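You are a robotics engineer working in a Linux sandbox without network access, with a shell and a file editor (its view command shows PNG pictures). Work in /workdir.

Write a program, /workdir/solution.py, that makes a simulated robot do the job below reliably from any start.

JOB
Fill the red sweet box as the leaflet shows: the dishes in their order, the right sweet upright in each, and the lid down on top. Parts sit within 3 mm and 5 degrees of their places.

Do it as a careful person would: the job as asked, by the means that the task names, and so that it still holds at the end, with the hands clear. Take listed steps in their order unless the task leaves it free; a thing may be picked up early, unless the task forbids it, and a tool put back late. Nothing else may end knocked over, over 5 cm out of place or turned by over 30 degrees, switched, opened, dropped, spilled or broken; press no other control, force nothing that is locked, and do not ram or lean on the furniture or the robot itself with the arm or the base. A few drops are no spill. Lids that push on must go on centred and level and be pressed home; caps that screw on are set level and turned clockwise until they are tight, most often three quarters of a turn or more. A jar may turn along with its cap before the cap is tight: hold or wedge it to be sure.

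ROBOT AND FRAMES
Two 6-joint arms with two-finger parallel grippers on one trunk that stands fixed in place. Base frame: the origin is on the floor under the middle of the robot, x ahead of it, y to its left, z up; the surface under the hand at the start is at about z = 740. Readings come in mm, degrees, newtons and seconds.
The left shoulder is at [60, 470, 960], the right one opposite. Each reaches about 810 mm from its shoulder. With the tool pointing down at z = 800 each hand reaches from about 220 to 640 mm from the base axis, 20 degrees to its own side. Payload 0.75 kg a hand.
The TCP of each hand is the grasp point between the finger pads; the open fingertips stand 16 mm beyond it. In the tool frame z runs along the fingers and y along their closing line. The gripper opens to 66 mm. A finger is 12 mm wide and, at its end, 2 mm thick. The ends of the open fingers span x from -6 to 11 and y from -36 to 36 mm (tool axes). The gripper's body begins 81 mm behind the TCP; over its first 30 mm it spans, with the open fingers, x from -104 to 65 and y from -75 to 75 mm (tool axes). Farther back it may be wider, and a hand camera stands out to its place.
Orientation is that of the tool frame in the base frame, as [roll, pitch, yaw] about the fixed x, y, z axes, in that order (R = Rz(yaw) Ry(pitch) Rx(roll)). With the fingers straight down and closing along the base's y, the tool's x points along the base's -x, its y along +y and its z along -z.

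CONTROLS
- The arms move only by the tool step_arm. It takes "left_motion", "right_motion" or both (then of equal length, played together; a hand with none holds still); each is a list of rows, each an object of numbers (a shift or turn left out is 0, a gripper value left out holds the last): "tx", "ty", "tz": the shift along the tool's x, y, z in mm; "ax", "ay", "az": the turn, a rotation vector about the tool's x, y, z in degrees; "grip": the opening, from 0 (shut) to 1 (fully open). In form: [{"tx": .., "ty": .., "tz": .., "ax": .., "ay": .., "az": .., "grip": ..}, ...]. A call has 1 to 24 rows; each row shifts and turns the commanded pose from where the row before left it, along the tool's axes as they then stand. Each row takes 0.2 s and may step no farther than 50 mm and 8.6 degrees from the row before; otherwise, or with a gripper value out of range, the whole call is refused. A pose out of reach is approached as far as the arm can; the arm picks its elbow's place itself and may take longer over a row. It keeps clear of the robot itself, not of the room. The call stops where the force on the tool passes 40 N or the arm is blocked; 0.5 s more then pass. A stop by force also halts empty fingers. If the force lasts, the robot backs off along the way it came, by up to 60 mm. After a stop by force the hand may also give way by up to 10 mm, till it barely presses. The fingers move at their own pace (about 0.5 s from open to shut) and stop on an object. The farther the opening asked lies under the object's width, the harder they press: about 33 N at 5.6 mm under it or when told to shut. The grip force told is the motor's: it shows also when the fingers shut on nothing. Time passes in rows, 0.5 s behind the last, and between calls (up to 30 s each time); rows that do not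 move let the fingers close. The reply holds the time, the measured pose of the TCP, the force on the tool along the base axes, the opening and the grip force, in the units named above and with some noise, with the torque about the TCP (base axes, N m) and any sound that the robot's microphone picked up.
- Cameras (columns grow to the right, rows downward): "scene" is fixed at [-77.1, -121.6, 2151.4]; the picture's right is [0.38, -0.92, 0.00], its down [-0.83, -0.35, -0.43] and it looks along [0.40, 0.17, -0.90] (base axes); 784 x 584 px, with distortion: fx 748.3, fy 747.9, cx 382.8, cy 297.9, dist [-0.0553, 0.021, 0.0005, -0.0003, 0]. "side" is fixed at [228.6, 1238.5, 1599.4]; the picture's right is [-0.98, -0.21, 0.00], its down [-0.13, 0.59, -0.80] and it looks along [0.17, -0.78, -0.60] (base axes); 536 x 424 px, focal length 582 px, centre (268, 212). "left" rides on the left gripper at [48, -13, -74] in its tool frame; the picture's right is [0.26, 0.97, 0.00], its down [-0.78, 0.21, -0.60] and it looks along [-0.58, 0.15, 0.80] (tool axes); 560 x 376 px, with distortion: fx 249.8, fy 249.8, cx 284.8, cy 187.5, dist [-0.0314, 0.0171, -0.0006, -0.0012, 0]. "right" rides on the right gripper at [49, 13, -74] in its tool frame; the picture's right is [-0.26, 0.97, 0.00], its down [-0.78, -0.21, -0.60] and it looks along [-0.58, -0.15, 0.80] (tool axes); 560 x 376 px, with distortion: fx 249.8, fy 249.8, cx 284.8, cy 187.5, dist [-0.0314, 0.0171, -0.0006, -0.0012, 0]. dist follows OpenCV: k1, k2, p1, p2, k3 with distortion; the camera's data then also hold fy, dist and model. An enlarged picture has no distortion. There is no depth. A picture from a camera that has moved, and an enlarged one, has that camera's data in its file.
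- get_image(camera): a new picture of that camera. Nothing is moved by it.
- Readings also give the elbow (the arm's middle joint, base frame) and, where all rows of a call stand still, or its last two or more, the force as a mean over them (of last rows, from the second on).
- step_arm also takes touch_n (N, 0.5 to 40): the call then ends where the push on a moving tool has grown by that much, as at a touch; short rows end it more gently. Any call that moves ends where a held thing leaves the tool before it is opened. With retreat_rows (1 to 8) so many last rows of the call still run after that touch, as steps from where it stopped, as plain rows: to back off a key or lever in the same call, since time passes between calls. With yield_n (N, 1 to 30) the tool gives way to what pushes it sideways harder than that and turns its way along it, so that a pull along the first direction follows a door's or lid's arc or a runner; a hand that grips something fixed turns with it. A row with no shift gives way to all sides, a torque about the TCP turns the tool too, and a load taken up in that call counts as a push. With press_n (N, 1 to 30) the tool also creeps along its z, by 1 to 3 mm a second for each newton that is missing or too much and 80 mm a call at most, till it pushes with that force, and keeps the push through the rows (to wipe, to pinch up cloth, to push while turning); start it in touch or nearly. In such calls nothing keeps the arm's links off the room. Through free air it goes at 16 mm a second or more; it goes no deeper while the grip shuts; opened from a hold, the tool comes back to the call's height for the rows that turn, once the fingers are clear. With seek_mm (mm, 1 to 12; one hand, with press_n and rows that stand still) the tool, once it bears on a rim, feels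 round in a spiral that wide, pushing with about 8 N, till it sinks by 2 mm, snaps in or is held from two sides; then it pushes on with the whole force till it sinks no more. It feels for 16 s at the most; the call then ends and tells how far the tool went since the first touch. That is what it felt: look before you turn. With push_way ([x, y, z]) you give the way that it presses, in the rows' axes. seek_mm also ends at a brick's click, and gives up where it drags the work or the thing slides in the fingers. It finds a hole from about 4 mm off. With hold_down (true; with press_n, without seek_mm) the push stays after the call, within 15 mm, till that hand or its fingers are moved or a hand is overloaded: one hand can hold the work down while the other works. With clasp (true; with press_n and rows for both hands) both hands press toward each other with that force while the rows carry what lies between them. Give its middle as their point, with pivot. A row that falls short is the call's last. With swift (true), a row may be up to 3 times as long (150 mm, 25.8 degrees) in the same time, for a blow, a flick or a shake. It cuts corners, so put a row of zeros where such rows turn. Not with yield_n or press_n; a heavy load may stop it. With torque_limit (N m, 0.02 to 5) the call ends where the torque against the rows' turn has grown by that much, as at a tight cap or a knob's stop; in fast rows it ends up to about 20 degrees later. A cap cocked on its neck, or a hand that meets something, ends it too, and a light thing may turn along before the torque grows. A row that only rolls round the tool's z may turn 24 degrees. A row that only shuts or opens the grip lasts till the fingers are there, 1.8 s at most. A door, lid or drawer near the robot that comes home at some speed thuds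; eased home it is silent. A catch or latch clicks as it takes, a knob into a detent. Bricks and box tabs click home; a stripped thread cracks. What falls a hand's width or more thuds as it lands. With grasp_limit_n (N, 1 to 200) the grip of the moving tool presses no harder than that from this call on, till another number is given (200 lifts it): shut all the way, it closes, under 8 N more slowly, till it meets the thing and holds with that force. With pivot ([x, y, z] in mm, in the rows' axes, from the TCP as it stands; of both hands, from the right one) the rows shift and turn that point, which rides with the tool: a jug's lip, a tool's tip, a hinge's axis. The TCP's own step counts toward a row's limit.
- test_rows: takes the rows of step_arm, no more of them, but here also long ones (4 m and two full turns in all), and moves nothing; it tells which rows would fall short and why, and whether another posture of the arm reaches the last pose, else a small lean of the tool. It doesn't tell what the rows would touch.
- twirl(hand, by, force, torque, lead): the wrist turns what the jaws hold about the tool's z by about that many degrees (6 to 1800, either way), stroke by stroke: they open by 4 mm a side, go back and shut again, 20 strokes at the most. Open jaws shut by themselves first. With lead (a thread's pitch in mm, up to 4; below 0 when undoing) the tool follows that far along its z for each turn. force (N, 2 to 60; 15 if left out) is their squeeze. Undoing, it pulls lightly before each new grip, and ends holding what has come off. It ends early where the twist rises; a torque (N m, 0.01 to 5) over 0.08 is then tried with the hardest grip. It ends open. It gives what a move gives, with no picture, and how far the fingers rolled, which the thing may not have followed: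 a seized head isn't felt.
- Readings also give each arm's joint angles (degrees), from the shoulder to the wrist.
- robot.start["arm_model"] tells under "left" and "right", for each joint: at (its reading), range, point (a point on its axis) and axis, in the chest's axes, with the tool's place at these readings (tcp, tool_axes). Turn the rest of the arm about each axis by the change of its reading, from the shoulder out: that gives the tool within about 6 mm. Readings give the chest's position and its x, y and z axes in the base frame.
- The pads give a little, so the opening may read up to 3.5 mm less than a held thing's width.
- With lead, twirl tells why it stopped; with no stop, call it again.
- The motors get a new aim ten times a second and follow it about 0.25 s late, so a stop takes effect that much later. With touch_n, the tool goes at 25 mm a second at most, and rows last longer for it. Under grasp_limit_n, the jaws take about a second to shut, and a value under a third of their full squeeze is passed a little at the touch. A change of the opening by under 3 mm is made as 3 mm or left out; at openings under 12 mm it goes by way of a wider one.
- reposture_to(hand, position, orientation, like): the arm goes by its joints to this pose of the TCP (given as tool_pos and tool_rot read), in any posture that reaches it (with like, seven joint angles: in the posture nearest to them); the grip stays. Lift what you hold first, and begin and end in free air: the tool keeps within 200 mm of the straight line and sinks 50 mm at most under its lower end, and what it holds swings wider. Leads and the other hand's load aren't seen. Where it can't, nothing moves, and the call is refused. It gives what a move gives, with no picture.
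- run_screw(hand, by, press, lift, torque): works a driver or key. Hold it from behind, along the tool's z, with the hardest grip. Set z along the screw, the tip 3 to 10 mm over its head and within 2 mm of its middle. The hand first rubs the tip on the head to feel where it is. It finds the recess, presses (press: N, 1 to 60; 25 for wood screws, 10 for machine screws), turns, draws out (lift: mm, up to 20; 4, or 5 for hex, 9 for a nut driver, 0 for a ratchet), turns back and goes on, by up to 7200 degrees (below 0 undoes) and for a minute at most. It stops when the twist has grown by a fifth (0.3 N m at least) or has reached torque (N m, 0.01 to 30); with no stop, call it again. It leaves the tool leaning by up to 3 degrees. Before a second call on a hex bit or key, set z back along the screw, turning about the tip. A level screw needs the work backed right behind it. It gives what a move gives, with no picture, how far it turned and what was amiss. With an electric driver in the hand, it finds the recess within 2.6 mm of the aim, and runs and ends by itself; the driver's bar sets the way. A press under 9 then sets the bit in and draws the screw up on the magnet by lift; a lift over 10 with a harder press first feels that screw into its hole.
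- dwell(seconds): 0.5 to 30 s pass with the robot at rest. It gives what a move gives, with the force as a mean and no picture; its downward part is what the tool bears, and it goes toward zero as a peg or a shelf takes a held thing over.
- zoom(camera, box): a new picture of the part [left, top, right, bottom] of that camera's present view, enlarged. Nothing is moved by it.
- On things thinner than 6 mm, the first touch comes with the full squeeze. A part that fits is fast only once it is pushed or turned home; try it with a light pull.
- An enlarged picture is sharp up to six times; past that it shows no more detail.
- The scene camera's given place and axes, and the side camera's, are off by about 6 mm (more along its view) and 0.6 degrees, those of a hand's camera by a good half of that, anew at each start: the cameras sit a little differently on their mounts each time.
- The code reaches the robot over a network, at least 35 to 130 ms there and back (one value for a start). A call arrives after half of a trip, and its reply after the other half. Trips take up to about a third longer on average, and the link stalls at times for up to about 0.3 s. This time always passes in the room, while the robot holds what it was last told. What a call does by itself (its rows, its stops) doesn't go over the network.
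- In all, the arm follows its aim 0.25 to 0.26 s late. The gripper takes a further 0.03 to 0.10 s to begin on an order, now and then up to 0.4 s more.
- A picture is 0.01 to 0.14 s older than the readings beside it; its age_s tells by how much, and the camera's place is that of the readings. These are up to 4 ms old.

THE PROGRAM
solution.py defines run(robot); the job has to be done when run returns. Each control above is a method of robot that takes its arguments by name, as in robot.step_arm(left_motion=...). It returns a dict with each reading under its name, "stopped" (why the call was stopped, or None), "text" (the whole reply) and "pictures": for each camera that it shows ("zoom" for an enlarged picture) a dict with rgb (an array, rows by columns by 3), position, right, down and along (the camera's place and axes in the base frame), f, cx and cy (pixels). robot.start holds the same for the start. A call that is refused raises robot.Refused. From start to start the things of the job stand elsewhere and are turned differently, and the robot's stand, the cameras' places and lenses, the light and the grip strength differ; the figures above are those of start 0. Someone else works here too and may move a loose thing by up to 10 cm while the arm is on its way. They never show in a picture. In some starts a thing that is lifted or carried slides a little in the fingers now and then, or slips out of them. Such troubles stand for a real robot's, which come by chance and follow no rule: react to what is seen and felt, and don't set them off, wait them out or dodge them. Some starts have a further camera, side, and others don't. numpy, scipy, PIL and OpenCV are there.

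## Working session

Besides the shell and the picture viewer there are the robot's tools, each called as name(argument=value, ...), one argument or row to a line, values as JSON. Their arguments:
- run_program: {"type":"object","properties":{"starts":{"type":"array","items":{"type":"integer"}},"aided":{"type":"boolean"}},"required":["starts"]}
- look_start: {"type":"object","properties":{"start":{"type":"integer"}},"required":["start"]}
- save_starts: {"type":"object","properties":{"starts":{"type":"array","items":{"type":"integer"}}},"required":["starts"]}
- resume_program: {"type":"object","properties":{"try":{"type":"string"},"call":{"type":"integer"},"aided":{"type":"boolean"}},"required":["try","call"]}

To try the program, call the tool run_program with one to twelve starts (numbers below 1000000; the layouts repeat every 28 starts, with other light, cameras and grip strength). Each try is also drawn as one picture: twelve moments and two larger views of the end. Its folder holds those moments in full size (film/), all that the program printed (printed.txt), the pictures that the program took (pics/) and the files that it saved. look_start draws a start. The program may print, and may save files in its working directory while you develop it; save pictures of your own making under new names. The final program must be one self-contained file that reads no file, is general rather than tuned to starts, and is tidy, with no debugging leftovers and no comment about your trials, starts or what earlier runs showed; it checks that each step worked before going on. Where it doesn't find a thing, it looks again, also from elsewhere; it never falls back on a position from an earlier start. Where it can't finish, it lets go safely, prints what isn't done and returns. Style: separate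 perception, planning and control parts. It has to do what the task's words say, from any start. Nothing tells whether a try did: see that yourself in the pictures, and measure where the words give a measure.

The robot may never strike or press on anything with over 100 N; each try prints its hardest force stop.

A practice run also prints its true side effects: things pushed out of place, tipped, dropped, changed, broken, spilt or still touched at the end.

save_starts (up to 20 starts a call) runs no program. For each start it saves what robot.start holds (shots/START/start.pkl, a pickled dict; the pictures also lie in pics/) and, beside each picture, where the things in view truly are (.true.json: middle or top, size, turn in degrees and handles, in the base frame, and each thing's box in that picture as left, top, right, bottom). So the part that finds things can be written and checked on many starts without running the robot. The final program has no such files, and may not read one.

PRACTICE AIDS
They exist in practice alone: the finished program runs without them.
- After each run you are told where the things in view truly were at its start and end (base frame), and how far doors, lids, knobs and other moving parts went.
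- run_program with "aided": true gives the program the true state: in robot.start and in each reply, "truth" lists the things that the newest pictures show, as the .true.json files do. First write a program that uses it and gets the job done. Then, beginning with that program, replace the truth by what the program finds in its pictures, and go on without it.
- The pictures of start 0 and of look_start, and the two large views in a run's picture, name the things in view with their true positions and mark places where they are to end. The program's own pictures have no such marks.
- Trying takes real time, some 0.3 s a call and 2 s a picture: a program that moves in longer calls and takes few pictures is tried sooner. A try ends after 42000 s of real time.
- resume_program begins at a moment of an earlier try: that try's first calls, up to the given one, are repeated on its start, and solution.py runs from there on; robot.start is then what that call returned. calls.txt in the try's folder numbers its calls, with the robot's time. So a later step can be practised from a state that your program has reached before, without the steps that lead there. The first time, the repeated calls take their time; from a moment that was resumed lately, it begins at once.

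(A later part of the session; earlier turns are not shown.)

View /workdir/dev/m1.png

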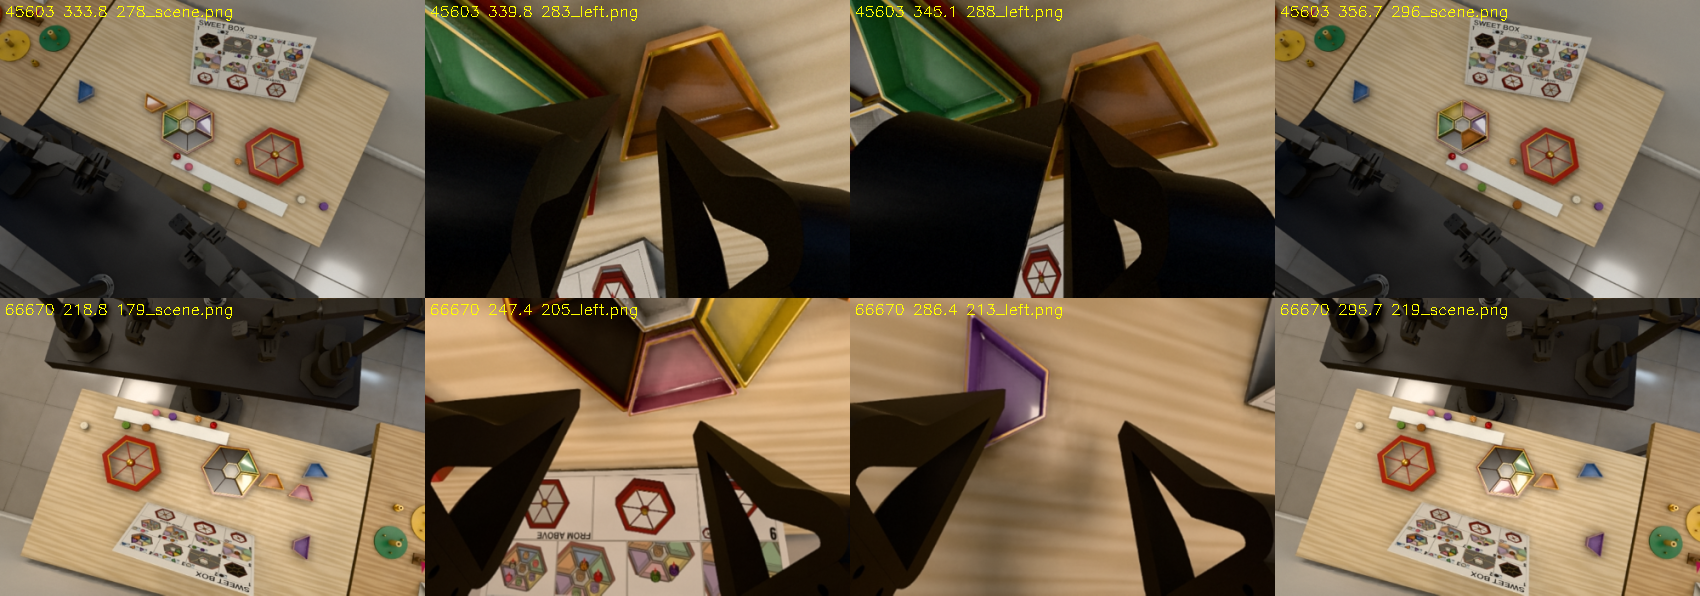

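View /workdir/dev/m2.png

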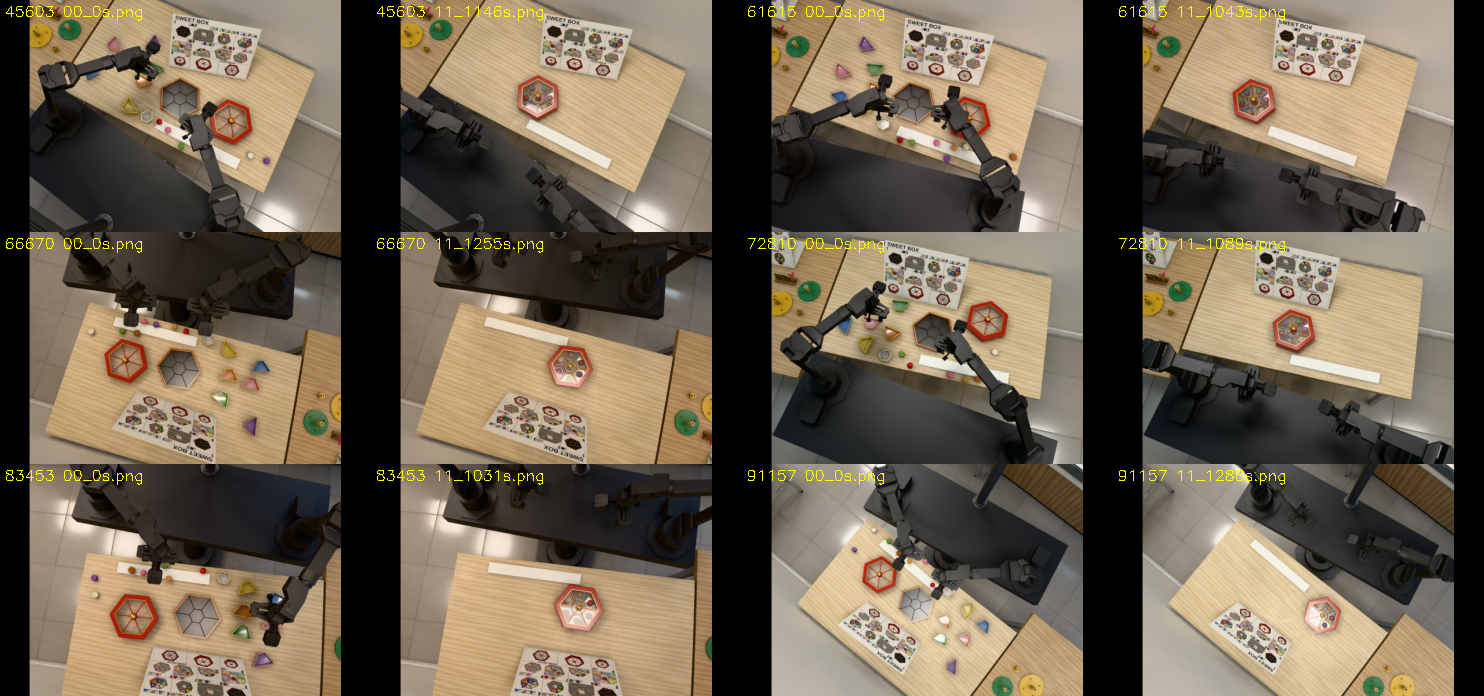

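View /workdir/dev/m3.png

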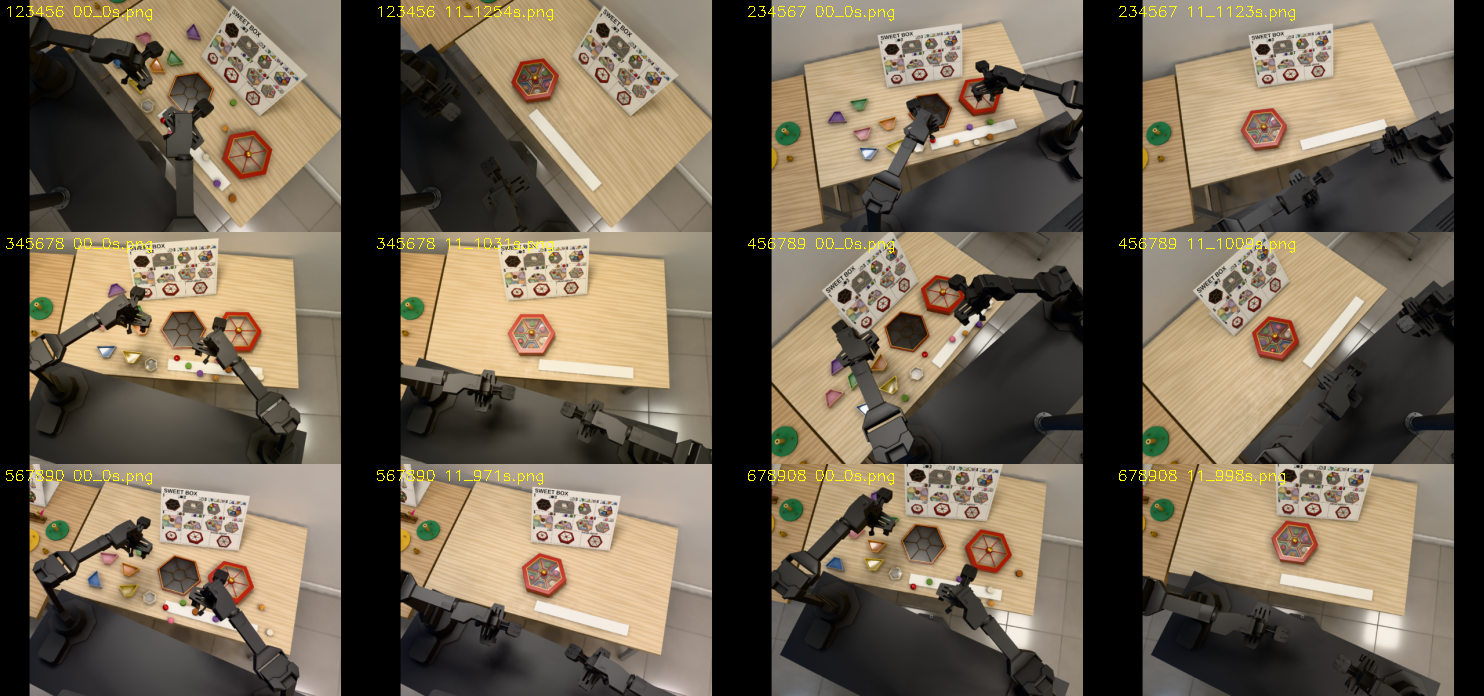

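```bash
cd /workdir && cmp solution.py dev/final_d.py && cmp solution.py runs/032_start678908/solution.py && cmp solution.py runs/031_start61615/solution.py && echo "same file as tried"; grep -n "^import\|^from" solution.py; grep -n -i "truth\|debug\|trial\|todo\|start [0-9]\|earlier run\|open(\|imwrite\|pickle" solution.py; grep -n "print(" solution.py; sed -n 1,30p solution.py
```

```text
same file as tried
9:import collections
10:import contextlib
11:import functools
12:import itertools
14:import cv2
15:import numpy as np
16:from scipy.spatial.transform import Rotation
679:    trials = np.r_[np.zeros((1, spread.shape[1])), random.normal(size=(4 * crowd, spread.shape[1]))]
682:        twists = trials @ spread.T
688:        scores = closeness(slack)[distances].mean(1) - 0.002 * (trials ** 2).sum(1)
691:        elite = trials[np.argsort(-scores)[:40]]
694:        trials = np.r_[elite, elite[parent // random.integers(1, 4, crowd)] + steps]
695:    return twisted(place, spread @ trials[0])
2541:            print("Setback:", setback)
2593:        print("Not in place: " + ", ".join(self.undone()) if self.undone() else "The box is filled and shut.")
"""Fills the sweet box as its leaflet shows: the seven dishes, their sweets, then the lid.

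Perception fits the edges of the known parts to pictures, and keeps all poses, with the errors of
the arms and cameras, in one Kalman filter. Planning chooses the hand, the grip and any stopover
on the table. Control makes up for the soft joints. The job takes the first thing that is not yet
in its place, moves it, looks at the outcome, and goes on from what it has seen.
"""

import collections
import contextlib
import functools
import itertools

import cv2
import numpy as np
from scipy.spatial.transform import Rotation

# ======================================================================================
# Geometry (mm and degrees; a pose is a 4 x 4 matrix, a twist is [shift, rotation vector])
# ======================================================================================

UP = np.array([0.0, 0.0, 1.0])
norm = np.linalg.norm


def unit(v):
    v = np.asarray(v, float)
    return v / np.maximum(norm(v, axis=-1, keepdims=True), 1e-12)
```

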